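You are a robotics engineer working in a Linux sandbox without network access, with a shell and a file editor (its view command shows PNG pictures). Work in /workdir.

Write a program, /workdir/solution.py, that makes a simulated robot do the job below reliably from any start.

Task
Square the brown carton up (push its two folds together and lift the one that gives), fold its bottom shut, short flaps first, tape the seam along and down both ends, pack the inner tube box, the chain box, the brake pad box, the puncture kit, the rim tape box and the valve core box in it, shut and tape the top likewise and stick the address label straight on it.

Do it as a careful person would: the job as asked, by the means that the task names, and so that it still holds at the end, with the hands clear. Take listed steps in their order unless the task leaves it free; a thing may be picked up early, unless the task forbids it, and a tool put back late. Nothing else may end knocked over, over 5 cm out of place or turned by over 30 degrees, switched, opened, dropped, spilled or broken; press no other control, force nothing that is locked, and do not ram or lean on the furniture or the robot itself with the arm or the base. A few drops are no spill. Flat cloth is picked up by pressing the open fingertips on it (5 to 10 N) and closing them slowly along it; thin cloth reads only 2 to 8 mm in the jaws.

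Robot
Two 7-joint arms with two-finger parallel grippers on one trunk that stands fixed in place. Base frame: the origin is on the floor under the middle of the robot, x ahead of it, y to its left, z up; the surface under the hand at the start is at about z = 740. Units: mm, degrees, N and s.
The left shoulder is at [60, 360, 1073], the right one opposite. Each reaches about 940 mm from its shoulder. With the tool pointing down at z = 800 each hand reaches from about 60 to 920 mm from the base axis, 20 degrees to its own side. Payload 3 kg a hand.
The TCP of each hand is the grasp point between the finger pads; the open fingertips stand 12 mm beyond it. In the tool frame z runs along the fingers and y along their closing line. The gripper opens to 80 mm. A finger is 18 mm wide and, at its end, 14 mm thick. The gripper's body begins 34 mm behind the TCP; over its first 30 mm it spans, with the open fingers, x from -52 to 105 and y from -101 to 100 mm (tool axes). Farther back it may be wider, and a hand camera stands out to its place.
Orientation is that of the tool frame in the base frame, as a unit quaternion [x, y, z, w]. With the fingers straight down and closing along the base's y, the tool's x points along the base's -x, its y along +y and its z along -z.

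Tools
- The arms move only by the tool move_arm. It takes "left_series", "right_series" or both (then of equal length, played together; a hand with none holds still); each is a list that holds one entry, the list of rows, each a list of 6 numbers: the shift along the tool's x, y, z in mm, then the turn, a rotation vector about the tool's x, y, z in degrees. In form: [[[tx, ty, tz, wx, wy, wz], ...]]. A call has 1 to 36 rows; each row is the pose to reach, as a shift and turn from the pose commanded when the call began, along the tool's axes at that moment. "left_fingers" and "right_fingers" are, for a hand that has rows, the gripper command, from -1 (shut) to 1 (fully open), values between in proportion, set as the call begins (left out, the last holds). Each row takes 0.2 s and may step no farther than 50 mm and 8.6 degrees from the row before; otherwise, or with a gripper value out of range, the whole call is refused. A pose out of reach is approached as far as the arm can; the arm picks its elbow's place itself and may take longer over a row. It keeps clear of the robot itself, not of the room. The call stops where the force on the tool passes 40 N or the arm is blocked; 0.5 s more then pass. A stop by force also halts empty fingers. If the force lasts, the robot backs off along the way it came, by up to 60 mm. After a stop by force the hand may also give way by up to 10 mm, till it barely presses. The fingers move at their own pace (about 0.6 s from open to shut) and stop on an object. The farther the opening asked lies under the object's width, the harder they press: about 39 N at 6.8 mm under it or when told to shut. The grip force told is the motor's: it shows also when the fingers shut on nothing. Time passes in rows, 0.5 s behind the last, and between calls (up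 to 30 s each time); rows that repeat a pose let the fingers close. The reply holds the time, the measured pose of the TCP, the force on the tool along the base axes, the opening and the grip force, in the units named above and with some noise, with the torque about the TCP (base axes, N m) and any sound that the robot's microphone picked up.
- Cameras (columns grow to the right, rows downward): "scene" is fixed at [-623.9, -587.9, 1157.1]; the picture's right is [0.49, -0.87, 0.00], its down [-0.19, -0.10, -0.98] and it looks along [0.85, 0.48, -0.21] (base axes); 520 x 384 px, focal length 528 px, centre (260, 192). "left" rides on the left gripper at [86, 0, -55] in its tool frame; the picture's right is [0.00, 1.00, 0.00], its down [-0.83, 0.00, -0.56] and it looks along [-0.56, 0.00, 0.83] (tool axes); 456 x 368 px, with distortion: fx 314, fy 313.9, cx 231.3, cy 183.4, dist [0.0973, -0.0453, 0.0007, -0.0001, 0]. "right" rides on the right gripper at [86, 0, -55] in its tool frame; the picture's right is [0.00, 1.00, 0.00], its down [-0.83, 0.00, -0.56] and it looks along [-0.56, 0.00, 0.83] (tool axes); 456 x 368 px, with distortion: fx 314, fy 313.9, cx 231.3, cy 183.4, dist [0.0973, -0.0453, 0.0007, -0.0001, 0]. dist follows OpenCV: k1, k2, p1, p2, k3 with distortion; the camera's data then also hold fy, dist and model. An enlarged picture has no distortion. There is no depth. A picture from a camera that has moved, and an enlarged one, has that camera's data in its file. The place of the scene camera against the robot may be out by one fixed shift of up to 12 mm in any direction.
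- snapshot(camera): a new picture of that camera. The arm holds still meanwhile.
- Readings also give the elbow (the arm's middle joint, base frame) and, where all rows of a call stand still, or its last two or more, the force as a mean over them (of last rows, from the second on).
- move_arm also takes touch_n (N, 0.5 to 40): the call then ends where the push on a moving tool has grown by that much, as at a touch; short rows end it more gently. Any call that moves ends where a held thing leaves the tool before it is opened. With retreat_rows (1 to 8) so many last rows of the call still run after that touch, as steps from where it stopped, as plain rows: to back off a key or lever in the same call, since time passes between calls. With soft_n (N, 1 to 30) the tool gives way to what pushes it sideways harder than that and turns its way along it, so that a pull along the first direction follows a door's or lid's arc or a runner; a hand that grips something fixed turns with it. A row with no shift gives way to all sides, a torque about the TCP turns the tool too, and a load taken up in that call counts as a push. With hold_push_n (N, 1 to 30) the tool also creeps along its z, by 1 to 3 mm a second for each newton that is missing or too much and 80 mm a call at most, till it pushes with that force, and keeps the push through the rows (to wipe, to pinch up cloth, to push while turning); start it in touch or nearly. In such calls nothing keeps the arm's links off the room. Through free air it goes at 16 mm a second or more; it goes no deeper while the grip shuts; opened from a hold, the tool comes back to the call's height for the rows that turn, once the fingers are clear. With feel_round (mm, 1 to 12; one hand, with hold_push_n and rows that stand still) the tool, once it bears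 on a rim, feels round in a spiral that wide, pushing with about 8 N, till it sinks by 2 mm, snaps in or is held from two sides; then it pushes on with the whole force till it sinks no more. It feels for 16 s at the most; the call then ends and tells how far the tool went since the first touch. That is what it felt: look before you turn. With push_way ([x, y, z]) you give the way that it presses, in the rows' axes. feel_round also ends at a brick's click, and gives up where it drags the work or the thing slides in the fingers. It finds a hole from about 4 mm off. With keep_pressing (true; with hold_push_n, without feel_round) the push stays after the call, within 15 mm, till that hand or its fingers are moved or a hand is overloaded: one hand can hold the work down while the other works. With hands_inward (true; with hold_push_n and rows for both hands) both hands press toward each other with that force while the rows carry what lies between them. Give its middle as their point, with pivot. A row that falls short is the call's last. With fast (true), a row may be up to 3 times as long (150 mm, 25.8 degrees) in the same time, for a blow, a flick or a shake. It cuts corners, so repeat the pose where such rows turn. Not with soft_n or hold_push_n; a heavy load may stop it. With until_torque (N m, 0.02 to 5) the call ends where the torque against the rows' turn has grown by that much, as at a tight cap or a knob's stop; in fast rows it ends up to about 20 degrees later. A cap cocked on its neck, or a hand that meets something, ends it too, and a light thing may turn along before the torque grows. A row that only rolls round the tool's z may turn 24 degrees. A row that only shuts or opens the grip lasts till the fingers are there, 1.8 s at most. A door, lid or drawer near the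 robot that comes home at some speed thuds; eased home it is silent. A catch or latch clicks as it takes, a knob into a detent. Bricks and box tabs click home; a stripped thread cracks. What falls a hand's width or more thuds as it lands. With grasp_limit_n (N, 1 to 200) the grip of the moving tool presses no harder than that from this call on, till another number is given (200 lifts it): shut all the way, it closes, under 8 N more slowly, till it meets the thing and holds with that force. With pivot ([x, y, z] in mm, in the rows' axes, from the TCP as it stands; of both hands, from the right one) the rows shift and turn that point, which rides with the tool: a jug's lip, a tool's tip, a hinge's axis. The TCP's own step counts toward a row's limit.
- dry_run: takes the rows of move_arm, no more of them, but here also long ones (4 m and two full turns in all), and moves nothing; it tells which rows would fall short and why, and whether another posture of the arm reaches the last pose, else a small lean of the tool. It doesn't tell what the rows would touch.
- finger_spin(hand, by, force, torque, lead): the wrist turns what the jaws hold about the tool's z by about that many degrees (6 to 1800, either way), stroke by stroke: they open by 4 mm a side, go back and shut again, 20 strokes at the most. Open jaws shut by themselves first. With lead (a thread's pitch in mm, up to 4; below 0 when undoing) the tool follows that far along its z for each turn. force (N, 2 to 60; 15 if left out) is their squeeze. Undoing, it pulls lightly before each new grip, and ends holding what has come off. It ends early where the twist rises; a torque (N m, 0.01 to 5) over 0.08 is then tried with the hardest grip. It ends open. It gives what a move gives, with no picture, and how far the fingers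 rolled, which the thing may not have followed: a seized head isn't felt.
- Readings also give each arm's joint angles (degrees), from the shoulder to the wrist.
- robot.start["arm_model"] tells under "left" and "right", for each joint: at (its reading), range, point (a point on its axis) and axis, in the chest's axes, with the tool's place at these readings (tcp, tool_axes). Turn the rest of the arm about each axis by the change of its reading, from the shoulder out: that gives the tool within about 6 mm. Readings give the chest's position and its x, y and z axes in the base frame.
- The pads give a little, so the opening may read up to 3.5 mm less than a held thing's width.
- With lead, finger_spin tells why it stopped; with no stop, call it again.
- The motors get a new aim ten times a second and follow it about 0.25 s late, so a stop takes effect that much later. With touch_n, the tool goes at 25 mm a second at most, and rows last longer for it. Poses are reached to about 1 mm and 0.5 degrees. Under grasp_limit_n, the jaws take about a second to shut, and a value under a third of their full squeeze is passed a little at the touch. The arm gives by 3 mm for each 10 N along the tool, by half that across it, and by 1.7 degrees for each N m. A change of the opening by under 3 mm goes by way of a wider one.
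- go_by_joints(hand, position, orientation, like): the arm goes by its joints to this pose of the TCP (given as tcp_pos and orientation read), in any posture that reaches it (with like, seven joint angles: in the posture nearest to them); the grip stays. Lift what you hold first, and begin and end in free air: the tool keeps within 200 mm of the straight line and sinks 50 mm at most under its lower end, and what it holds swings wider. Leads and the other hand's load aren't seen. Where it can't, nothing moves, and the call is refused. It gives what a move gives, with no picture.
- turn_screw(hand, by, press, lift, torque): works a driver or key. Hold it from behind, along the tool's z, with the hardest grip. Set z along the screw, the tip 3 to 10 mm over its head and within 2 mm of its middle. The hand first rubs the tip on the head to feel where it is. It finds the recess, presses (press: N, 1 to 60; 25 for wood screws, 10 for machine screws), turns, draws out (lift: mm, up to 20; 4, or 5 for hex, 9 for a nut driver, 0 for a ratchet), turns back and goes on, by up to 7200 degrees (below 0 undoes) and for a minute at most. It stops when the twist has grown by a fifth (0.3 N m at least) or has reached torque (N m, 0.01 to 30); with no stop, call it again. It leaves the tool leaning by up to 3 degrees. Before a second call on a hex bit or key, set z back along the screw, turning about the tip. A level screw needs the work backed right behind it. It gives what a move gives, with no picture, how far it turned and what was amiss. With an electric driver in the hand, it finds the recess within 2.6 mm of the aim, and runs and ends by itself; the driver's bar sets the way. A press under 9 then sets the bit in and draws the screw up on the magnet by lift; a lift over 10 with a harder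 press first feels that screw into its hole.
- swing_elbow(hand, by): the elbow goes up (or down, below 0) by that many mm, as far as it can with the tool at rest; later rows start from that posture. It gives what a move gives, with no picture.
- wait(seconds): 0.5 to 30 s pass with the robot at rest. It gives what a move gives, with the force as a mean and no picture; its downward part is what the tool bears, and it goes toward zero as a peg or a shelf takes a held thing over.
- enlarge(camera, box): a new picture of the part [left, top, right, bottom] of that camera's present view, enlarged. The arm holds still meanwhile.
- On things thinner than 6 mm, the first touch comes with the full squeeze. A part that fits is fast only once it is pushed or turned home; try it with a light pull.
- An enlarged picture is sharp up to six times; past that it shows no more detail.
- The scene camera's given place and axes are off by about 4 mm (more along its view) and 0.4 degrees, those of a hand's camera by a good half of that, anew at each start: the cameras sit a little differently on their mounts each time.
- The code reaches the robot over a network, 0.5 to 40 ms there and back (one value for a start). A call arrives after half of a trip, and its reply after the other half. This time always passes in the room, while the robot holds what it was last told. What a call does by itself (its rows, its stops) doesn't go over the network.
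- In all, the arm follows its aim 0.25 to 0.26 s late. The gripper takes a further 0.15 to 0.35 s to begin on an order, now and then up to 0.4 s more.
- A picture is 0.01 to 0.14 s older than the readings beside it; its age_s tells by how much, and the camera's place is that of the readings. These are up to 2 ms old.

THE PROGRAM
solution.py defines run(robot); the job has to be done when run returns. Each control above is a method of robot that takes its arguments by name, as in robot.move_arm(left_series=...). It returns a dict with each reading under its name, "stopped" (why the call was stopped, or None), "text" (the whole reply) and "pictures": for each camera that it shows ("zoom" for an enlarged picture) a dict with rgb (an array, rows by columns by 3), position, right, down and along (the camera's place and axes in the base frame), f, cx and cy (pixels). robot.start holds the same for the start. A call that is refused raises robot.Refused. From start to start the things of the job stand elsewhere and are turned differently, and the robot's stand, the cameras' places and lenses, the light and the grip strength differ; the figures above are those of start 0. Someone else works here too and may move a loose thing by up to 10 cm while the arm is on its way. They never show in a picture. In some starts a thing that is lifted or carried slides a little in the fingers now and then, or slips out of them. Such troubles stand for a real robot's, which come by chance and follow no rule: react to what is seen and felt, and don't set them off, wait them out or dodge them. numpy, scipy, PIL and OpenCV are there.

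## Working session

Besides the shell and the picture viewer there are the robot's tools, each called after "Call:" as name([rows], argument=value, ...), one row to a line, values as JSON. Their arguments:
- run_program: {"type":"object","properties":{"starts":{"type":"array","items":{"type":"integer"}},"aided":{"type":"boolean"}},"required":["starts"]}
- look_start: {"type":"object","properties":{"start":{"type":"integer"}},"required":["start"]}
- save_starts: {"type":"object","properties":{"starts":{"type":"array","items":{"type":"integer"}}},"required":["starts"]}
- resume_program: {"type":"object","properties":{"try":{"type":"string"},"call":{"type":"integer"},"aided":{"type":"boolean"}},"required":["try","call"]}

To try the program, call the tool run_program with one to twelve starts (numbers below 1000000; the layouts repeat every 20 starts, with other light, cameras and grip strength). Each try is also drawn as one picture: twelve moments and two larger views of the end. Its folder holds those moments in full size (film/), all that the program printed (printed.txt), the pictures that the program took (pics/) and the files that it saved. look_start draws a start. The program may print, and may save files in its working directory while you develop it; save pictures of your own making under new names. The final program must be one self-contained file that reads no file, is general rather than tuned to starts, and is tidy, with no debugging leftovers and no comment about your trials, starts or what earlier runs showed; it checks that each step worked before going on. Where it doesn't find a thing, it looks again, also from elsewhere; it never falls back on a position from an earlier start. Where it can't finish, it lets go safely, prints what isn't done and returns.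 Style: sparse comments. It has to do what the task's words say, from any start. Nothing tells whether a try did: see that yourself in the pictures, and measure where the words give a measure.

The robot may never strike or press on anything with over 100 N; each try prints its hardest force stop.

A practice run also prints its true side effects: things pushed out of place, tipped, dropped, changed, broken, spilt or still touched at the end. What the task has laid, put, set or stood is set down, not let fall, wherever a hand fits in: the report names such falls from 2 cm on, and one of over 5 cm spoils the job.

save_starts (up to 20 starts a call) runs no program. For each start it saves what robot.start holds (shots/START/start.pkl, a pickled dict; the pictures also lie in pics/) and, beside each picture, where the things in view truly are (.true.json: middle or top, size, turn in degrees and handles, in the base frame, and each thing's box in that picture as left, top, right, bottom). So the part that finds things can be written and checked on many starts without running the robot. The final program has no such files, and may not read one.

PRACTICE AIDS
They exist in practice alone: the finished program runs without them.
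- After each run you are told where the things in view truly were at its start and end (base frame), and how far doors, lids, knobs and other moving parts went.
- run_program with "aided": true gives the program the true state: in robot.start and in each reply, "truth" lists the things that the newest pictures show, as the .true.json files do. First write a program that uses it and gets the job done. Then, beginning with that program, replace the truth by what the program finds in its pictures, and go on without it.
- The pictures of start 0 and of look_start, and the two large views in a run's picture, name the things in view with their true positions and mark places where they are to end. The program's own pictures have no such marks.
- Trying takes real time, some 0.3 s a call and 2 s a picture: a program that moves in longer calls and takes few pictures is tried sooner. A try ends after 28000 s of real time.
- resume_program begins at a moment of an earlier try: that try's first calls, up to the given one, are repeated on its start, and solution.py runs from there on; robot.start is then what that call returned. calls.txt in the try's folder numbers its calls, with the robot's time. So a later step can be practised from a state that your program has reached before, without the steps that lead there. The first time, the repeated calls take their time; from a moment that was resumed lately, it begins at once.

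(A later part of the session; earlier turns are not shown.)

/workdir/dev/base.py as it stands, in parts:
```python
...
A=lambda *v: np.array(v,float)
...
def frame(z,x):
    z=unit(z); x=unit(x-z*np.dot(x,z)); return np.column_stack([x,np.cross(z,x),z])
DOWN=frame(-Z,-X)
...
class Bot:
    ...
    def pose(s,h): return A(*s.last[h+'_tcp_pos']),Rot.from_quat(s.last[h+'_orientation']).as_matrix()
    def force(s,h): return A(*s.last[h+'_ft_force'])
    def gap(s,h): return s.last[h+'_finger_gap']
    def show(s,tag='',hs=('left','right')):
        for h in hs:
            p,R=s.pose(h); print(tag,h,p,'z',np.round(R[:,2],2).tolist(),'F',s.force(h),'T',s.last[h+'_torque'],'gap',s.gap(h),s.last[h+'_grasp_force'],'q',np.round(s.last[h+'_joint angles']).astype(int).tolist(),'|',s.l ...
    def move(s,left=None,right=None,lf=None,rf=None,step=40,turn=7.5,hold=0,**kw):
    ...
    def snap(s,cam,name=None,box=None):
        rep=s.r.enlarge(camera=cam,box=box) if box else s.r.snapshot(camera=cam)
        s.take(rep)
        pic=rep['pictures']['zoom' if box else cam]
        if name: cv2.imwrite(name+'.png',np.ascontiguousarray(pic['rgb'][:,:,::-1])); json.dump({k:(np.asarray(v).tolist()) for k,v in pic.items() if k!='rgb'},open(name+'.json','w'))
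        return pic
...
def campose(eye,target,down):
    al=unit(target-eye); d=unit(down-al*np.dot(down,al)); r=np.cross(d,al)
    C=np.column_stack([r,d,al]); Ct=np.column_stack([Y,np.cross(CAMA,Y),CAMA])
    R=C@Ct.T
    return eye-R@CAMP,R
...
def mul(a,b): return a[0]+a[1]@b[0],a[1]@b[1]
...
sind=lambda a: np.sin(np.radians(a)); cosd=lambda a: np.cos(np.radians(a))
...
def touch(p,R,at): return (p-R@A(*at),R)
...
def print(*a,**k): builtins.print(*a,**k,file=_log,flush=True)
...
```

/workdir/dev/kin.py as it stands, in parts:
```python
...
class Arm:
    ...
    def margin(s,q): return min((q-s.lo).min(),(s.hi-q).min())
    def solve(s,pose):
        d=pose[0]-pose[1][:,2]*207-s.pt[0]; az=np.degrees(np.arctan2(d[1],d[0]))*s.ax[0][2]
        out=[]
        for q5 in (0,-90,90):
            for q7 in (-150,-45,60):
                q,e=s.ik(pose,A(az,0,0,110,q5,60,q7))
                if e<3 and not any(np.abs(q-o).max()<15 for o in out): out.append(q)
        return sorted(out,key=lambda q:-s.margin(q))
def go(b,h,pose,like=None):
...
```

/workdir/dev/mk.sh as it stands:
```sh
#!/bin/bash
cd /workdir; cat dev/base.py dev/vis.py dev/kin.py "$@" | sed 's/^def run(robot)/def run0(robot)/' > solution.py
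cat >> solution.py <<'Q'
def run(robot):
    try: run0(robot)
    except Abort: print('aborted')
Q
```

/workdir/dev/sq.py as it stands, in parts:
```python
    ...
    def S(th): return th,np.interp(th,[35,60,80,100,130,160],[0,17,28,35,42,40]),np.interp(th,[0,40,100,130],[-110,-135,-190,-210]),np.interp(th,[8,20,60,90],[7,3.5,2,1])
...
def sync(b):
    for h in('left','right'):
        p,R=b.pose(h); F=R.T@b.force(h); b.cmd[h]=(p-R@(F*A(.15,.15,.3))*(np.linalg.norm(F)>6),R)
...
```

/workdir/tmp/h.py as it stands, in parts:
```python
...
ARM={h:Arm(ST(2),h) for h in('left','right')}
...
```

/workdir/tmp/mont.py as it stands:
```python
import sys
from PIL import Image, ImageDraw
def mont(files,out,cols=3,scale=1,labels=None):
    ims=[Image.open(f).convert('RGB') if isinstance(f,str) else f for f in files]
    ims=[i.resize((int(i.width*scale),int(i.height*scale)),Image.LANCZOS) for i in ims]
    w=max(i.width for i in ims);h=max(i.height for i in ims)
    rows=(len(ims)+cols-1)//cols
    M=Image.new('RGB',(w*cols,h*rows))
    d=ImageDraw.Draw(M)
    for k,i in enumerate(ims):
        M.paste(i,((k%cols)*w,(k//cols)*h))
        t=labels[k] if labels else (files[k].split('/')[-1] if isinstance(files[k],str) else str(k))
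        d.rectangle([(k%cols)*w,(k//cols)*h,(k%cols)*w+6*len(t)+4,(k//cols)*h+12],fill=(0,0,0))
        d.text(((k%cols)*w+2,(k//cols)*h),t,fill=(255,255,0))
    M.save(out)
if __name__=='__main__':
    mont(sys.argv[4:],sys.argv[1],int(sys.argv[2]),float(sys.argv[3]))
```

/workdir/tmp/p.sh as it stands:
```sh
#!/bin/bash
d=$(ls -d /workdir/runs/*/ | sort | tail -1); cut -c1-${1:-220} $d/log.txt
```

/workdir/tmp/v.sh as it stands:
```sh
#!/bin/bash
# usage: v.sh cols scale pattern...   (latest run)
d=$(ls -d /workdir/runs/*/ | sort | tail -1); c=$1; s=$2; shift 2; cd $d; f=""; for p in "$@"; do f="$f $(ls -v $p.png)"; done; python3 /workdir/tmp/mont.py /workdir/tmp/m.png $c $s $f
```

```bash
cd /workdir; tmp/p.sh | cut -c1-150 ; tmp/v.sh 3 0.9 kz c0 c1 h90 ta tb stop end
```

```text
-2 L [418.9 163.5 885. ] [0.1 1.6 1. ] R [ 386.1 -170.   885.5] [ 1.1 -1.5 -0.1]
    C[478.0, -8.0, 792.0] y-96.0 t90 lbf=89.9 ltf=2 lw=87.5 rbf=89.9 rtf=1.8 rw=87.4
135 L [415.1 121.4 817.1] [-0.8 -4.2  3.1] R [ 390.9 -127.3  817.2] [0.6 4.9 0.8]
    C[478.0, -8.0, 792.0] y-96.0 t90 bw=92.5 lbf=89.9 ltf=131.9 lw=87.4 rbf=89.9 rtf=131 rw=87.4
    C[478.0, -8.0, 792.0] y-96.0 t90 btf=-60.8 bw=92.6 ftf=-70.9 ltf=69.4 lw=87.4 rtf=68.7 rw=87.4
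 L [354.3   1.9 850.3] [2.3 0.5 2.6] R [577.4 -20.6 949.4] [ 0.3 -0.4  0.6]
    C[478.0, -8.0, 792.0] y-96.0 t90 bbf=90 btf=-60.8 bw=92.6 ftf=-70.9 ltf=93.8 lw=87.4 rtf=94.1
    C[478.0, -8.0, 792.0] y-96.0 t90 bbf=90 btf=-60.8 bw=92.6 ftf=-70.9 ltf=93.8 lw=87.4 rtf=94.1
-42 L [353.9   1.9 850.3] [-0.3 -0.4  2.5] R [530.3 -16.1 875.3] [ 0.6 -0.8 -1. ]
    C[478.0, -8.0, 792.0] y-96.0 t90 bbf=90 btf=-60.8 bw=92.6 ftf=-43.3 ltf=93.8 lw=87.4 rtf=94.1
-8 L [353.7   1.8 850.1] [-0.6  1.2  2.5] R [501.  -12.3 897. ] [ 2.1  0.5 -0.8]
    C[477.0, -7.0, 792.0] y-96.0 t90 bbf=90 btf=-60.8 bw=92.6 ftf=-10.2 ltf=93.8 lw=87.4 rtf=94.1
90 L [353.8   1.7 850.1] [0.4 0.7 2.1] R [439.5  -6.5 864.1] [ 2.5 -1.2  5.5]
    C[477.0, -7.0, 792.0] y-96.0 t90 bbf=90 btf=-60.8 bw=92.6 fbf=90.1 ftf=83.1 ltf=93.8 rtf=94.1
 L [353.8   1.8 850.1] [0.5 0.1 0.8] R [438.8  -6.5 859.9] [ 4.8 -1.8  6.9]
    C[477.0, -7.0, 792.0] y-96.0 t90 bbf=90 btf=-60.8 bw=92.6 fbf=90.1 ftf=89.4 ltf=93.8 rtf=94.1
    C[477.0, -7.0, 792.0] y-96.0 t90 btf=-60.8 bw=92.6 fbf=90 ftf=90 ltf=89.7 lw=87.4 rtf=89.7
-42 L [276.    8.5 874.5] [-0.1  0.6 -0.3] R [438.3  -6.2 859.7] [ 2.4 -0.4  6.5]
    C[477.0, -7.0, 792.0] y-96.0 t90 btf=-39.8 bw=92.6 fbf=90 ftf=90 ltf=89.7 lw=87.4 rtf=89.7
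-8 L [304.4   5.6 894.1] [-2.1 -0.1 -1.4] R [438.3  -6.2 859.7] [ 3.3 -0.5  6.2]
    C[477.0, -7.0, 792.0] y-96.0 t90 btf=-5.6 bw=92.6 fbf=90 ftf=90 ltf=89.7 lw=87.4 rtf=89.7
90 L [366.9  -0.8 860.5] [-4.2  0.   5.3] R [438.1  -6.1 859.7] [2.4 1.  6.4]
    C[477.0, -7.0, 792.0] y-96.0 t90 bbf=90 btf=88.8 bw=92.6 fbf=90 ftf=90 ltf=89.7 rtf=89.7
 L [367.   -0.8 859.3] [-5.5  1.4  8.8] R [438.1  -6.1 859.6] [ 2.1 -0.8  4.4]
    C[477.0, -7.0, 792.0] y-96.0 t90 bbf=90 btf=90.3 bw=92.6 fbf=90 ftf=90.3 ltf=90 rtf=90
    C[477.0, -7.0, 792.0] y-96.0 t90 btf=34.5 bw=92.6 ftf=37.7 ltf=88.4 lw=87.4 rtf=88.4 rw=87.4
clamp 3.4 L [312.4   5.2 824.9] [-12.6   2.3  -1.3] R [494.5 -13.7 828.2] [10.7  0.  -0.2]
    C[480.0, -8.0, 792.0] y-95.0 t90 bbf=90 btf=34.3 bw=92.6 fbf=90 ftf=37.5 ltf=88.4 rtf=88.4
 L [351.2 107.5 827.1] [-7.1  5.7  1.3] R [485.1 -17.7 829.6] [ 7.3 -6.3  3.8]
 left [351.2 107.5 827.1] z [0.31, -0.28, -0.91] F [-7.1  5.7  1.3] T [0.04, 0.06, -0.12] gap 79.9 0.4 q [-38, -57, 104, 159, 119, 44, -76] | None
 right [485.1 -17.7 829.6] z [-0.3, 0.29, -0.91] F [ 7.3 -6.3  3.8] T [0.02, -0.01, -0.13] gap 79.4 0.0 q [150, -55, -117, 122, -36, 44, -84] | None
    C[476.0, -6.0, 792.0] y-133.0 t90 bbf=90 btf=34.3 bw=92.6 ftf=37.5 ltf=88.4 rtf=88.4 rw=87.4
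 right [ 409.2 -265.8  775. ] z [0.0, -0.13, -0.99] F [1.  1.8 5.3] T [0.34, 0.04, 0.03] gap 22.6 39.1 q [50, 17, -28, 159, 8, 8, 16] | None
    C[476.0, -6.0, 792.0] y-133.0 t90 btf=34.3 bw=92.6 ftf=37.5 ltf=88.4 red tape gun[453.0, -251.0, 828.0] y-1.0 t8 rtf=88.4
 right [ 409.  -266.3  833. ] z [-0.0, -0.14, -0.99] F [-0.7  0.5 -4.1] T [-0.08, 0.27, -0.02] gap 22.1 39.5 q [68, 3, -52, 161, -16, 20, 32] | None
38 L [376.6   1.2 905.3] [0.2 0.9 0.1] R [ 408.5 -266.4 1073.8] [ 0.   0.5 -4.5]
    C[476.0, -6.0, 792.0] y-133.0 t90 btf=37.9 bw=92.6 ftf=38.3 ltf=88.5 rtf=88.4 rw=87.4
54 L [376.9   1.2 891.5] [0.5 0.2 1.1] R [ 408.6 -266.5 1073.8] [ 0.5 -0.3 -3.8]
    C[476.0, -6.0, 792.0] y-133.0 t90 btf=55.3 bw=92.6 ftf=55.3 ltf=88.8 rtf=88.8 rw=87.4
65 L [376.9   0.9 882.2] [ 0.6 -2.4  4.1] R [ 408.6 -266.6 1073.8] [-1.2 -0.5 -4.1]
    C[476.0, -6.0, 792.0] y-133.0 t90 btf=65.7 bw=92.6 ftf=65.7 rbf=89.7 rtf=89 rw=87.4
77 L [377.9   0.9 870.4] [-0.2 -1.4  4.5] R [ 408.5 -266.5 1073.8] [ 0.9  0.4 -2.8]
    C[476.0, -6.0, 792.0] y-133.0 t90 btf=77.6 bw=92.6 ftf=77.3 rbf=89.7 rtf=89.4 rw=87.4
90 L [377.    1.6 858.5] [1.3 0.  5.4] R [ 408.6 -266.5 1073.8] [ 0.5 -0.8 -4.9]
    C[476.0, -6.0, 792.0] y-133.0 t90 btf=88.6 bw=92.6 ftf=88.6 rbf=89.7 rtf=89.7 rw=87.4
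-4 L [377.1   1.5 856.7] [-1.4  0.9  9. ] R [ 408.4 -266.5 1073.9] [-0.2  0.6 -3.1]
    C[476.0, -6.0, 792.0] y-133.0 t90 btf=90.3 bw=92.6 ftf=90.3 rbf=89.7 rtf=90 rw=87.4
-6 L [377.2   1.5 856.5] [-4.3  2.2 16.5] R [ 408.3 -266.4 1073.9] [ 0.3  1.  -4.8]
    C[476.0, -6.0, 792.0] y-133.0 t90 btf=90.3 bw=92.6 ftf=90.3 rbf=89.7 rtf=90 rw=87.4
in [134.1  -1.5 -49.6] F [-1.4  0.8  0.7] T 0.17 L [-0.5  4.2 17.8] 22.1
129.5 [131.8  -1.5 -49.6] F [-0.6  0.3  0.5] T 0.08 L [-1.7  3.2 17.2] 22.1
127.0 [128.9  -1.1 -49.9] F [-0.1 -0.9 -0.2] T 0.09 L [-0.5  3.6 16.8] 22.1
124.5 [127.5  -1.3 -50.6] F [1.3 0.  0.7] T -0.13 L [-1.5  2.9 17.6] 22.1
122.0 [127.1  -0.6 -51.5] F [3.6 0.2 0.3] T -0.47 L [-1.6  4.2 18.3] 22.1
119.5 [127.   -0.6 -51. ] F [ 4.9  0.6 -0.1] T -0.71 L [-1.5  4.1 17.5] 22.1
up [126.2  -0.4   0.6] F [ 3.8  0.7 -0.4] T -0.72 L [-1.8  3.4 17.1] 22.1
arc [114.4   0.1  15.8] F [2.1 1.  5.2] T -0.19 L [-0.9  3.1 16.6] 22.1
    C[476.0, -6.0, 792.0] y-133.0 t90 btf=90.3 bw=92.6 ftf=90.3 rbf=89.7 rtf=90 rw=87.4
100 [101.   -0.7  16.5] F [0.8 0.2 7. ] T 0.20 L [-1.3  3.9 16.4] 22.1
88 [89.3 -1.3 16.4] F [0.9 0.3 6.9] T 0.21 L [-0.5  5.  17.1] 22.1
76 [78.  -1.1 16.2] F [ 0.3 -0.3 11.7] T 0.21 L [-0.4  2.8 17.9] 22.1
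    C[476.0, -6.0, 792.0] y-133.0 t90 btf=90.3 bw=92.6 ftf=90.3 ltf=90 rtf=90 rw=87.4
    C[476.0, -6.0, 792.0] y-133.0 t90 bbf=90 btf=90.3 bw=92.6 ftf=90.3 ltf=90 rtf=90
40 [40.7 -1.1 16.3] F [ 0.4 -0.3  7.4] T 0.18 L [-1.  -0.8 25.1] 22.1
0 [ 0.6 -1.  16.2] F [0.1 0.4 8.2] T 0.02 L [-1.4  0.  26. ] 22.1
-40 [-37.   -1.4  16.1] F [ 0.7 -0.   8.4] T -0.22 L [-1.4 -0.4 24.5] 22.1
-80 [-77.9  -1.2  16. ] F [ 0.6 -0.3  6.4] T -0.44 L [-0.4 -0.5 24.7] 22.1
-104 [-102.5    0.2   15.5] F [0.4 0.2 5.3] T -0.36 L [-1.5 -0.6 24.9] 22.1
corner [-133.8    0.4  -26.6] F [ 0.1 -0.4  0.7] T 0.23 L [-0.8  0.3 25.5] 22.1
-133.5 [-131.5    0.7  -26.8] F [ 0.1 -0.2 -0.7] T 0.33 L [-0.5  0.7 25.2] 22.1
-132.0 [-130.6   -0.2  -26.3] F [-0.4  0.  -0.4] T 0.26 L [-1.1  0.1 25. ] 22.1
-130.5 [-129.    -0.2  -26.5] F [ 0.6 -0.2  0.5] T 0.28 L [-1.4  0.3 25.3] 22.1
-129.0 [-127.2   -0.3  -25.9] F [-0.1  0.2 -0.1] T 0.28 L [-1.4 -0.4 25.3] 22.1
-127.5 [-127.1   -0.5  -26.7] F [-0.6  0.4  0.3] T 0.34 L [-1.   0.3 25.9] 22.1
-126.0 [-126.9    0.1  -27.8] F [-3.1 -0.7  1.3] T 0.56 L [ 0.3  0.4 25.7] 22.1
-21 [-127.     0.1  -22. ] F [-3.   0.2 -0.9] T 0.65 L [-1.  -0.5 25.3] 22.1
-27 [-126.7    0.7  -26.8] F [-3.7 -0.9  1.5] T 0.63 L [-1.2 -1.  24.5] 22.1
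-34 [-126.6    1.   -33.7] F [-5.4  0.3  0.6] T 0.64 L [-0.4  0.4 25.3] 22.1
-42 [-126.6    1.   -42.1] F [-2.   0.5  1.5] T 0.50 L [-0.4  0.  25.4] 22.1
-50 [-126.5    1.7  -50.8] F [-4.8 -0.5  1.4] T 0.72 L [-0.  -0.6 25. ] 22.1
 right [ 239.1 -145.2  922. ] z [-0.73, 0.68, 0.0] F [-2.9 -3.8 -2.8] T [-0.54, 0.48, 0.09] gap 22.1 39.3 q [39, 16, -27, 152, 57, 104, -47] | None
50 [-126.8   -0.2  -49.8] F [-3.   0.9  0.3] T 0.69 L [-1.4  0.  24.8] 22.1
44 [-126.8    0.1  -50.7] F [-3.1  0.1 -1. ] T 0.75 L [-0.6  0.4 26.1] 22.1
40 [-127.2   -0.   -50.3] F [-3.3 -0.3 -1.3] T 0.81 L [-0.7  1.  25.6] 22.1
36 [-128.7   -0.3  -51.2] F [-5.3 -0.3  0.3] T 1.01 L [-0.3  0.3 25.2] 22.1
32 [-129.3    1.1  -49.8] F [-10.4  -2.    7.8] T 0.98 L [-1.6  0.1 23.8] 22.2
28 [-133.     1.9  -49.2] F [-11.6  -1.    7. ] T 1.07 L [ 0.6 -1.2 24.8] 22.2
24 [-135.6    1.7  -48.4] F [-8.4 -0.4  7.4] T 0.73 L [-0.4  0.2 25. ] 22.4
20 [-139.8    1.1  -47.2] F [-12.5  -0.3  14.4] T 1.02 L [ 0.5 -0.1 23.5] 22.4
out [-158.2   -1.9  -49.6] F [-0.1  0.4 -0.2] T 0.16 L [-1.9 -0.8 27.1] 22.0
up [-158.2   -1.1   82.9] F [-0.4  0.1  0.2] T 0.20 L [-1.  -1.2 27. ] 22.0
    C[476.0, -6.0, 792.0] y-133.0 t90 bbf=90 btf=90.3 bw=92.6 ftf=90.2 ltf=90 rtf=90
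STOP stopped in row 6 (right hand): the force on the tool changed by as much as was asked; the 
    C[476.0, -5.0, 792.0] y-133.0 t90 bbf=90 btf=90.3 bw=92.6 fbf=90 ftf=90.2 ltf=90 lw=87.4 red tape gun[452.0, -253.0, 769.0] y-1.0 t0
    C[476.0, -5.0, 792.0] y-133.0 t90 bbf=90 btf=90.3 bw=92.6 fbf=90 ftf=90.2 ltf=90 lw=87.4ls: cannot access 'stop.png': No such file or directory
```

View /workdir/tmp/m.png

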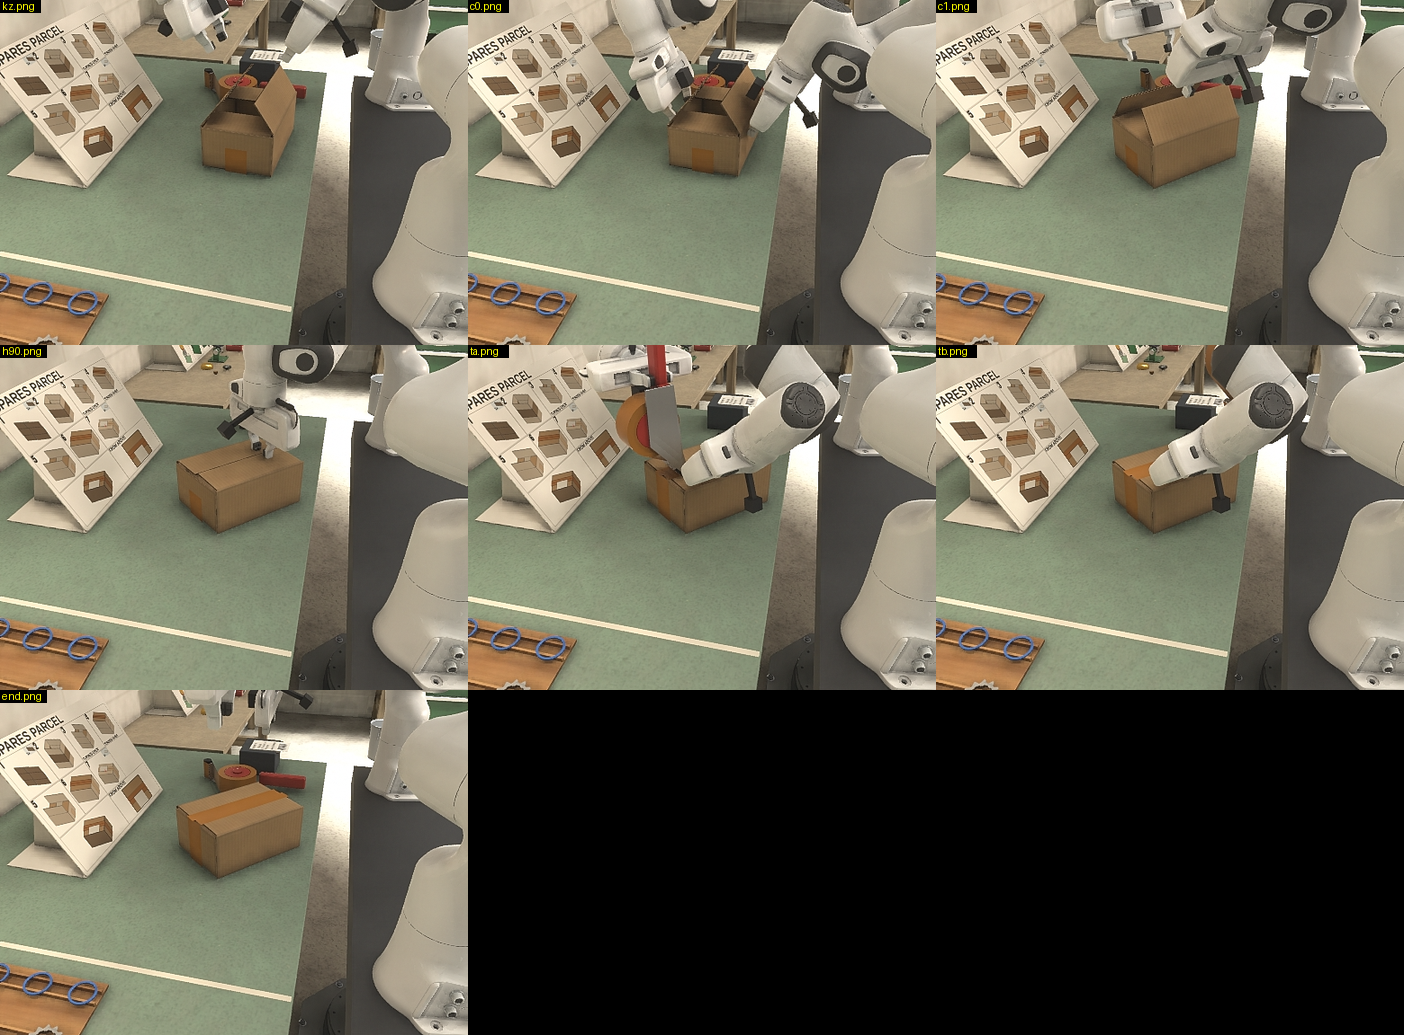

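```bash
cd /workdir; cat > dev/e1.py <<'E'
def run(robot):
    b=Bot(robot); sync(b)
    b.move(right=campose(A(360,-410,1030),A(440,-410,815),X)); b.snap('right','a'); b.snap('right','az',[110,90,350,283])
    for t in b.truth:
        if 'label' in t['name']: print(t)
    b.move(right=campose(A(380,-560,880),A(410,-410,805),A(0,1,0)*0-Z) if 0 else campose(A(290,-330,900),A(410,-410,805),A(1,-.6,0))); b.show(); b.snap('right','b'); b.snap('right','bz',[130,110,330,271])
    b.snap('scene','s',[110,110,200,176]); b.snap('scene','s2',[250,40,340,106])
E
dev/mk.sh dev/sq.py dev/e1.py; tail -1 runs/045_start2/calls.txt
```

```text
420 634.8 s snapshot
```

Call:
resume_program(try="045_start2", call=420, aided=true)

```text
start 2: the program ran to its end; ended at 639 s after 8 calls; force stops 0; side effects: none; picture: runs/046_start2/film.png
truly, at the start (base frame, mm): brown carton middle [423.0, 100.0, 742.0], turned -90.0 degrees; inner tube box middle [420.0, 412.0, 761.0], turned 117.0 degrees; brown carton inside top [378.0, 100.0, 818.0], turned -90.0 degrees; chain box middle [314.0, 415.0, 754.0], turned 84.0 degrees; brake pad box middle [600.0, 31.0, 755.0], turned -131.0 degrees; puncture kit middle [638.0, 167.0, 751.0], turned -103.0 degrees; rim tape box middle [671.0, 353.0, 752.0], turned 77.0 degrees; valve core box middle [512.0, 381.0, 752.0], turned -127.0 degrees; address label middle [423.0, -410.0, 815.0], turned -90.0 degrees; brown carton back top flap middle [512.0, -50.0, 751.0], turned to 0.0 degrees (shut 90.0, open 0.0); brown carton back wall middle [423.0, -50.0, 751.0], turned to 178.0 degrees (shut 90.0, open 0.0); brown carton back bottom flap middle [334.0, -50.0, 751.0], turned to 0.0 degrees (shut 90.0, open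 0.0); brown carton front top flap middle [512.0, 100.0, 742.0], turned to 0.0 degrees (shut 90.0, open 0.0); red tape gun middle [452.0, -254.0, 769.0], turned 0.0 degrees; brown carton left top flap middle [508.0, 135.0, 748.0], turned to 0.0 degrees (shut 90.0, open 0.0); brown carton left wall middle [423.0, 135.0, 748.0], turned to 2.0 degrees (shut 90.0, open 0.0)
truly, at the end (base frame, mm): brown carton middle [476.0, -6.0, 792.0], turned -133.0 degrees; inner tube box middle [422.0, 52.0, 764.0], turned 140.0 degrees; brown carton inside top [420.0, 47.0, 748.0], turned -133.0 degrees; chain box middle [422.0, 53.0, 799.0], turned -41.0 degrees; brake pad box middle [484.0, 64.0, 762.0], turned 137.0 degrees; valve core box middle [428.0, 106.0, 759.0], turned 137.0 degrees; address label middle [423.0, -410.0, 815.0], turned -90.0 degrees; label feeder middle [449.0, -410.0, 777.0], turned -90.0 degrees; red tape gun middle [453.0, -256.0, 769.0], turned -2.0 degrees; brown carton left top flap middle [469.0, 97.0, 839.0], turned to 90.0 degrees (shut 90.0, open 0.0); brown carton back top flap middle [387.0, 69.0, 843.0], turned to 90.3 degrees (shut 90.0, open 0.0); brown carton left wall middle [494.0, 126.0, 792.0], turned to 87.4 degrees (shut 90.0, open 0.0); brown carton back wall middle [359.0, 95.0, 792.0], turned to 92.6 degrees (shut 90.0, open 0.0); brown carton front top flap middle [448.0, 21.0, 843.0], turned to 90.2 degrees (shut 90.0, open 0.0); brown carton left bottom flap middle [469.0, 97.0, 745.0], turned to 89.7 degrees (shut 90.0, open 0.0); brown carton back bottom flap middle [387.0, 69.0, 742.0], turned to 90.0 degrees (shut 90.0, open 0.0)
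truly, parts that move: brown carton back top flap turns from 90 (shut) to 0 (open) degrees: 0 at the start, -60.8 to 90.3 on the way, 90.3 at the end; brown carton back wall turns from 90 (shut) to 0 (open) degrees: 178 at the start, 92.5 to 178 on the way, 92.6 at the end; brown carton back bottom flap turns from 90 (shut) to 0 (open) degrees: 0 at the start, 0 to 90 on the way, 90 at the end; brown carton front top flap turns from 90 (shut) to 0 (open) degrees: 0 at the start, -70.9 to 90.3 on the way, 90.2 at the end; brown carton left top flap turns from 90 (shut) to 0 (open) degrees: 0 at the start, -65.5 to 131.9 on the way, 90 at the end; brown carton left wall turns from 90 (shut) to 0 (open) degrees: 2 at the start, 2 to 87.5 on the way, 87.4 at the end; brown carton right top flap turns from 90 (shut) to 0 (open) degrees: -64.9 at the start, -64.9 to 131 on the way, 90 at the end; brown carton right wall turns from 90 (shut) to 0 (open) degrees: 87.5 at the start, 87.4 to 87.5 on the way, 87.4 at the end
```

```bash
cd /workdir; tmp/p.sh | cut -c1-400 ; tmp/v.sh 3 1 a az b bz s s2
```

```text
{'name': 'address label', 'centre': [423.0, -410.0, 815.0], 'size': [76.0, 114.0, 0.0], 'yaw': -90.0, 'tilt': 0, 'foot_top_z': [814.0, 816.0]}
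{'name': 'label feeder', 'centre': [449.0, -410.0, 777.0], 'size': [120.0, 118.0, 75.0], 'yaw': -90.0, 'tilt': 0, 'foot_top_z': [740.0, 815.0]}
 left [ 400.3  249.9 1101.4] z [0.0, 0.01, -1.0] F [ 0.2  0.3 -0.5] T [0.02, -0.02, -0.01] gap 50.5 0.1 q [-33, -50, 42, 146, 31, 77, -10] | None
 right [ 374.1 -382.4  880.6] z [0.29, -0.26, -0.92] F [-0.3  0.1 -0.4] T [0.01, 0.02, 0.0] gap 54.9 0.2 q [0, -17, -13, 173, -79, 15, 93] | None
```

View /workdir/tmp/m.png

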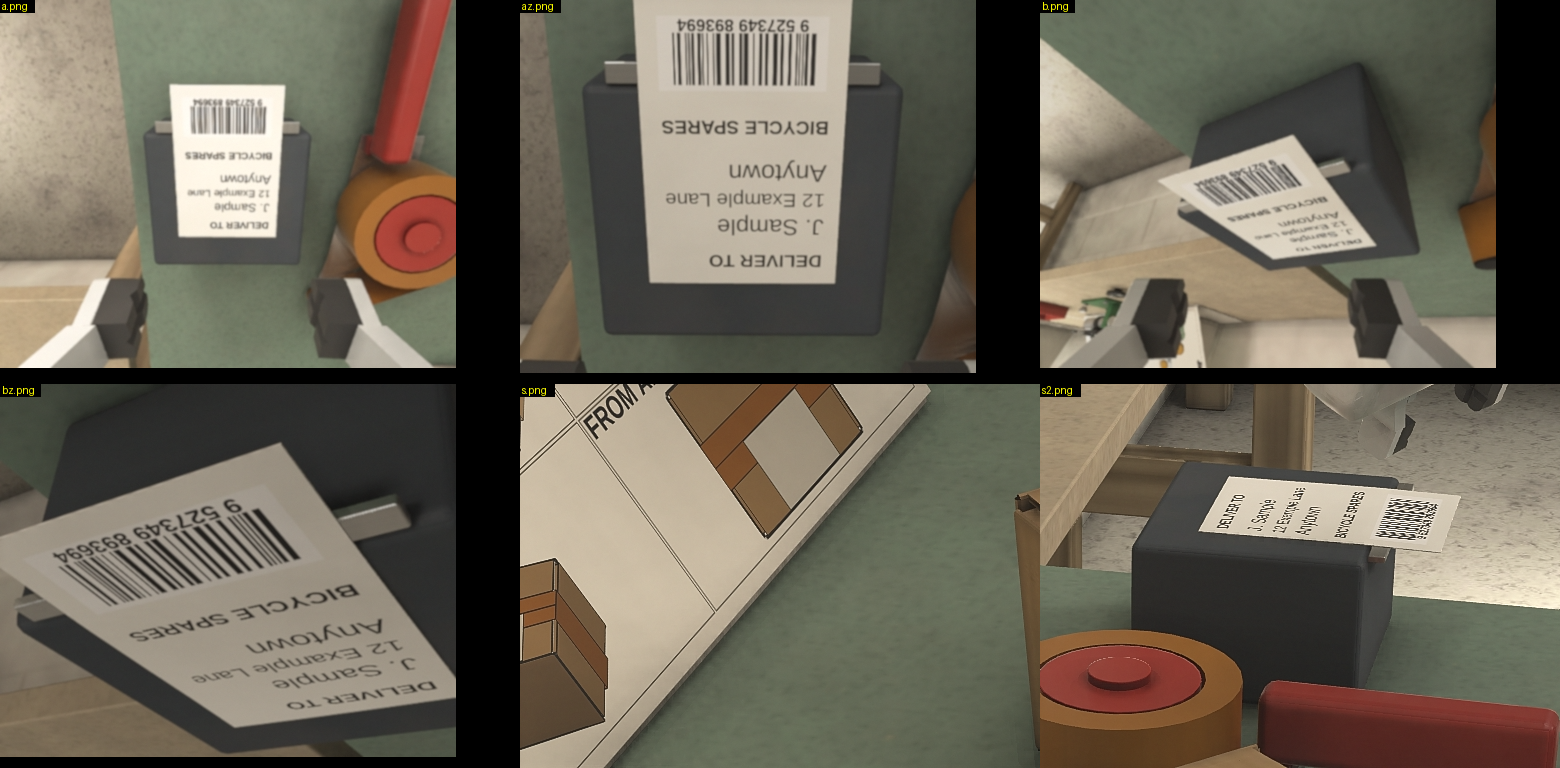

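```bash
cd /workdir; cat tmp/h.py; cat > tmp/k2.py <<'E'
exec(open('tmp/h.py').read())
def labR(th,ps,sg=1):
    c=A(sind(th),0,cosd(th)); u=A(-cosd(th),0,sind(th))
    return frame(-cosd(ps)*u+sind(ps)*Y,sg*(sind(ps)*u+cosd(ps)*Y))
arm=ARM['right']
for P in (A(381,-410,817),A(560,-380,817)):
  for th in (35,45,55):
    for ps in (-60,-45,0,30,45,60,75):
      for sg in (1,-1):
        if abs(ps)>0 and sg*ps<0: continue
        R=labR(th,ps,sg); S=arm.solve((P-12*R[:,2],R))
        print(P[0],th,ps,sg,[(np.round(q).astype(int).tolist(),int(arm.margin(q))) for q in S[:2]])
E
python3 tmp/k2.py | cut -c1-150
```

```text
import sys; sys.path.insert(0,'/workdir/tmp')
exec(open('/workdir/dev/base.py').read().split('import builtins')[0]); exec(open('/workdir/dev/vis.py').read())
from mont import mont
from PIL import Image
def load(p):
    d=json.load(open(p+'.json')); d['rgb']=np.array(Image.open(p+'.png').convert('RGB')); return d
def tri(obs):
    M=np.zeros((3,3));r=np.zeros(3)
    for pic,uv in obs:
        c,d=rays(pic,[uv]); d=d[0]; P=np.eye(3)-np.outer(d,d); M+=P; r+=P@c
    return np.linalg.solve(M,r)
def grid(img,x0,y0,res,step=20):
    img=img.copy(); h,w=img.shape[:2]
    for x in range(int(np.ceil(x0/step))*step,int(x0+w*res),step):
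        u=int((x-x0)/res); cv2.line(img,(u,0),(u,h),(0,255,255),1); cv2.putText(img,str(x),(u+2,10),0,.35,(255,255,0))
    for y in range(int(np.ceil(y0/step))*step,int(y0+h*res),step):
        u=int((y-y0)/res); cv2.line(img,(0,u),(w,u),(0,255,255),1); cv2.putText(img,str(y),(2,u-2),0,.35,(255,255,0))
    return img
exec(open('/workdir/dev/kin.py').read())
import pickle
ST=lambda i: pickle.load(open(f'/workdir/shots/{i}/start.pkl','rb'))
ARM={h:Arm(ST(2),h) for h in('left','right')}
def sol(h,pose,tag='',n=3): print(tag,[(np.round(q).astype(int).tolist(),int(ARM[h].margin(q))) for q in ARM[h].solve(pose)[:n]])
def az(a): return A(np.cos(np.radians(a)),np.sin(np.radians(a)),0)
381.0 35 -60 -1 [([18, 19, 7, 161, -90, 76, 58], 13), ([-14, 23, 37, 161, -95, 87, 57], 13)]
381.0 35 -45 -1 [([-70, -77, 142, 155, 127, -9, -109], 19), ([9, 11, 10, 169, -110, 67, 62], 5)]
381.0 35 0 1 []
381.0 35 0 -1 []
381.0 35 30 1 [([-30, 7, -3, 168, 109, 59, -65], 5), ([49, -76, -108, 173, 51, -15, -45], 1)]
381.0 35 45 1 [([-44, 14, 4, 161, 87, 65, -58], 12), ([63, -42, -112, 164, 63, 29, -48], 10)]
381.0 35 60 1 [([-14, 24, -27, 152, 77, 85, -55], 22), ([-45, 22, 2, 152, 71, 75, -52], 21)]
381.0 35 75 1 [([-25, 32, -17, 141, 64, 93, -53], 32), ([-42, 30, 0, 142, 59, 86, -49], 31)]
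381.0 45 -60 -1 [([-5, 18, 27, 161, -91, 77, 45], 13), ([16, 16, 7, 161, -88, 71, 45], 13)]
381.0 45 -45 -1 [([-79, -42, 105, 165, -98, 20, 59], 8), ([99, 61, -37, 165, 82, -15, -79], 8)]
381.0 45 0 1 []
381.0 45 0 -1 []
381.0 45 30 1 [([-26, 3, -1, 167, 106, 49, -52], 6), ([56, -67, -101, 171, 61, -15, -38], 3)]
381.0 45 45 1 [([2, 13, -37, 161, 88, 68, -45], 12), ([-36, 10, 1, 161, 85, 60, -45], 12)]
381.0 45 60 1 [([-20, 21, -19, 152, 73, 78, -43], 21), ([-42, 19, 2, 153, 69, 72, -41], 21)]
381.0 45 75 1 [([-41, 29, -1, 142, 58, 85, -39], 31)]
381.0 55 -60 -1 [([0, 15, 21, 160, -86, 71, 33], 14), ([24, 14, -3, 160, -84, 66, 32], 14)]
381.0 55 -45 -1 [([-65, -70, 133, 166, 86, 9, -89], 8), ([5, 5, 7, 166, -101, 53, 34], 7)]
381.0 55 0 1 []
381.0 55 0 -1 [([60, -44, -106, 167, -151, 26, 2], 6)]
381.0 55 30 1 [([66, -38, -95, 165, 87, 6, -39], 8), ([74, -50, -126, 148, -156, -12, -184], 8)]
381.0 55 45 1 [([-10, 9, -22, 160, 81, 59, -32], 13), ([-34, 8, 2, 161, 80, 56, -31], 13)]
381.0 55 60 1 [([-29, 18, -9, 152, 68, 72, -30], 22), ([-44, 18, 6, 152, 65, 68, -28], 21)]
381.0 55 75 1 [([-39, 28, -2, 142, 57, 84, -28], 32)]
560.0 35 -60 -1 [([26, 30, -7, 133, -89, 69, 41], 40), ([11, 31, 8, 133, -93, 76, 41], 40)]
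560.0 35 -45 -1 [([21, 24, -7, 140, -107, 58, 48], 33), ([3, 24, 11, 141, -110, 64, 46], 33)]
560.0 35 0 1 []
560.0 35 0 -1 []
560.0 35 30 1 [([-20, 20, 6, 143, 122, 48, -55], 30), ([87, -81, -111, 152, 20, -25, -6], 8)]
560.0 35 45 1 [([-27, 25, 7, 139, 101, 59, -46], 35), ([-11, 25, -8, 139, 103, 64, -45], 35)]
560.0 35 60 1 [([-31, 32, 7, 131, 84, 71, -40], 43)]
560.0 35 75 1 [([-26, 40, -1, 120, 74, 87, -36], 54)]
560.0 45 -60 -1 [([12, 29, 6, 132, -89, 72, 29], 41)]
560.0 45 -45 -1 [([6, 22, 6, 139, -102, 56, 33], 34), ([67, 61, -40, 123, 114, -28, -142], 5)]
560.0 45 0 1 [([-74, 39, 60, 141, -157, 27, -148], 7), ([55, 28, -50, 140, 159, 26, -50], 5)]
560.0 45 0 -1 [([89, 72, -70, 147, 148, 49, -177], 15), ([-78, 44, 63, 142, -154, 29, 24], 9)]
560.0 45 30 1 [([-18, 19, 8, 141, 113, 39, -41], 32)]
560.0 45 45 1 [([-25, 23, 8, 137, 94, 53, -32], 36)]
560.0 45 60 1 [([-13, 31, -10, 130, 85, 75, -28], 44), ([-30, 30, 7, 130, 80, 68, -28], 44)]
560.0 45 75 1 [([-18, 40, -8, 119, 75, 90, -26], 54), ([-37, 40, 11, 120, 67, 80, -24], 54)]
560.0 55 -60 -1 [([11, 29, 6, 131, -84, 70, 17], 43), ([-89, -74, 116, 138, 3, 23, -34], 24)]
560.0 55 -45 -1 [([5, 22, 6, 138, -94, 52, 18], 36)]
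560.0 55 0 1 [([49, 27, -43, 136, 140, 15, -33], 23), ([-58, 30, 46, 135, -142, 13, -152], 21)]
560.0 55 0 -1 [([82, 58, -70, 143, 130, 40, -175], 30), ([-65, 33, 51, 137, -138, 16, 21], 25)]
560.0 55 30 1 [([-17, 18, 9, 139, 100, 33, -23], 34), ([2, 18, -11, 140, 102, 38, -21], 34)]
560.0 55 45 1 [([-2, 23, -14, 136, 90, 57, -18], 38), ([-24, 23, 8, 136, 86, 50, -18], 38)]
560.0 55 60 1 [([-10, 30, -12, 128, 81, 74, -17], 45), ([-28, 30, 7, 129, 75, 66, -15], 45)]
560.0 55 75 1 [([-16, 40, -10, 118, 74, 90, -16], 55), ([-31, 39, 6, 119, 68, 82, -14], 55)]
```

```bash
cd /workdir; cat >> dev/sq.py <<'E'
def labR(th,ps):
    c=A(sind(th),0,cosd(th)); u=A(-cosd(th),0,sind(th))
    return frame(-cosd(ps)*u+sind(ps)*Y,sind(ps)*u+cosd(ps)*Y)
def lab(b,tag):
    b.snap('left',tag)
    print(tag,b.pose('right')[0],b.force('right'),b.gap('right'),[(t['centre'],t['size'],t['yaw'],t['tilt'],t['foot_top_z']) for t in b.truth if t['name']=='address label'])
E
cat > dev/e1.py <<'E'
def run(robot):
    b=Bot(robot); sync(b)
    L=(A(366,-410,815),np.eye(3)); R=labR(52,45); c=A(sind(52),0,cosd(52))
    P=mul(L,touch(A(14,0,3),R,(0,0,12)))
    b.move(right=(A(400,-420,1000),DOWN),rf=44)
    b.move(left=campose(A(400,-170,900),A(410,-410,830),-Z) if 0 else campose(A(380,-130,960),A(400,-410,830),-Y))
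    go(b,'right',(P[0]+A(-15,-20,90),R),like=[-34,8,2,161,80,56,-31]); b.show()
    b.move(right=[(P[0]+A(-25,-10,20),R),(P[0]+A(-18,0,0),R)],step=15); lab(b,'a0')
    b.move(right=P,step=5,hold=1); lab(b,'a1')
    b.move(rf=22,hold=2); lab(b,'a2')
    b.move(rf=0,hold=5); lab(b,'a3')
    for i,(dx,dz) in enumerate(((3,15),(12,40),(25,70),(45,110),(50,150))):
        b.move(right=(P[0]+A(dx,0,dz),R),step=5,hold=1); lab(b,'b%d'%i)
E
dev/mk.sh dev/sq.py dev/e1.py
```

```text
(no output)
```

Call:
resume_program(try="045_start2", call=420, aided=true)

```text
start 2: the program ran to its end; ended at 660 s after 21 calls; force stops 0; side effects: address label is still touched; picture: runs/047_start2/film.png
truly, at the start (base frame, mm): brown carton middle [423.0, 100.0, 742.0], turned -90.0 degrees; inner tube box middle [420.0, 412.0, 761.0], turned 117.0 degrees; brown carton inside top [378.0, 100.0, 818.0], turned -90.0 degrees; chain box middle [314.0, 415.0, 754.0], turned 84.0 degrees; brake pad box middle [600.0, 31.0, 755.0], turned -131.0 degrees; puncture kit middle [638.0, 167.0, 751.0], turned -103.0 degrees; rim tape box middle [671.0, 353.0, 752.0], turned 77.0 degrees; valve core box middle [512.0, 381.0, 752.0], turned -127.0 degrees; address label middle [423.0, -410.0, 815.0], turned -90.0 degrees; brown carton back top flap middle [512.0, -50.0, 751.0], turned to 0.0 degrees (shut 90.0, open 0.0); brown carton back wall middle [423.0, -50.0, 751.0], turned to 178.0 degrees (shut 90.0, open 0.0); brown carton back bottom flap middle [334.0, -50.0, 751.0], turned to 0.0 degrees (shut 90.0, open 0.0); brown carton front top flap middle [512.0, 100.0, 742.0], turned to 0.0 degrees (shut 90.0, open 0.0); red tape gun middle [452.0, -254.0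, 769.0], turned 0.0 degrees; brown carton left top flap middle [508.0, 135.0, 748.0], turned to 0.0 degrees (shut 90.0, open 0.0); brown carton left wall middle [423.0, 135.0, 748.0], turned to 2.0 degrees (shut 90.0, open 0.0)
truly, at the end (base frame, mm): address label middle [453.0, -410.0, 927.0], turned -89.0 degrees; label feeder middle [449.0, -410.0, 777.0], turned -90.0 degrees; red tape gun middle [453.0, -256.0, 769.0], turned -2.0 degrees; brown carton front top flap middle [448.0, 21.0, 843.0], turned to 90.2 degrees (shut 90.0, open 0.0); brown carton back top flap middle [387.0, 69.0, 843.0], turned to 90.3 degrees (shut 90.0, open 0.0); brown carton left top flap middle [469.0, 97.0, 839.0], turned to 90.0 degrees (shut 90.0, open 0.0); brown carton back wall middle [359.0, 95.0, 792.0], turned to 92.6 degrees (shut 90.0, open 0.0); brown carton left wall middle [494.0, 126.0, 792.0], turned to 87.4 degrees (shut 90.0, open 0.0)
truly, parts that move: brown carton back top flap turns from 90 (shut) to 0 (open) degrees: 0 at the start, 0 to 90.3 on the way, 90.3 at the end; brown carton back wall turns from 90 (shut) to 0 (open) degrees: 178 at the start, 92.6 to 178 on the way, 92.6 at the end; brown carton back bottom flap turns from 90 (shut) to 0 (open) degrees: 0 at the start, 0 to 0 on the way, 0 at the end; brown carton front top flap turns from 90 (shut) to 0 (open) degrees: 0 at the start, 0 to 90.2 on the way, 90.2 at the end; brown carton left top flap turns from 90 (shut) to 0 (open) degrees: 0 at the start, 0 to 90 on the way, 90 at the end; brown carton left wall turns from 90 (shut) to 0 (open) degrees: 2 at the start, 2 to 87.4 on the way, 87.4 at the end
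```

```bash
cd /workdir; tmp/p.sh | cut -c1-200 ; tmp/v.sh 3 1 'a?' 'b?'
```

```text
 left [ 377.6 -231.1  956. ] z [0.13, -0.51, -0.85] F [ 0.3 -0.1  0.6] T [-0.03, 0.04, -0.02] gap 50.5 0.0 q [-72, -30, 133, 115, 70, 26, -82] | None
 right [ 359.6 -438.8  914.6] z [0.44, 0.71, -0.56] F [ 0.  -0.1  0.3] T [-0.02, 0.0, 0.0] gap 44.3 0.1 q [-36, -13, -4, 166, 66, 63, -18] | None
a0 [ 356.4 -418.2  824.7] [-0.2  0.7 -0.1] 44.3 [([423.0, -410.0, 815.0], [76.0, 114.0, 0.0], -90.0, 0, [814.0, 816.0])]
a1 [ 375.1 -418.7  824.7] [0.5 0.1 0.1] 44.3 [([423.0, -410.0, 815.0], [76.0, 114.0, 0.0], -90.0, 0, [814.0, 816.0])]
a2 [ 375.1 -418.7  824.8] [ 0.8 -1.1 -0.5] 22.1 [([423.0, -410.0, 817.0], [76.0, 114.0, 0.0], -90.0, 0, [815.0, 819.0])]
a3 [ 374.3 -419.1  832.3] [-5.3  2.4 27.8] 7.5 [([425.0, -410.0, 824.0], [76.0, 114.0, 0.0], -90.0, 0, [815.0, 833.0])]
b0 [ 380.3 -418.9  842.2] [5.9 0.3 5.1] 0.2 [([417.0, -410.0, 842.0], [76.0, 114.0, 0.0], -90.0, 51, [815.0, 870.0])]
b1 [ 387.7 -418.1  865.3] [-0.2  0.   0.5] 0.2 [([433.0, -410.0, 841.0], [76.0, 114.0, 0.0], -89.0, 27, [815.0, 867.0])]
b2 [ 399.7 -418.1  893.8] [-0.3 -1.1 -0.1] 0.2 [([438.0, -410.0, 856.0], [76.0, 114.0, 0.0], -89.0, 47, [815.0, 896.0])]
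b3 [ 419.9 -418.6  935. ] [0.2 0.1 0.3] 0.2 [([448.0, -410.0, 888.0], [76.0, 114.0, 0.0], -89.0, 60, [840.0, 937.0])]
b4 [ 425.  -418.7  973.9] [ 0.8 -0.1  0. ] 0.2 [([453.0, -410.0, 927.0], [76.0, 114.0, 0.0], -89.0, 60, [878.0, 976.0])]
```

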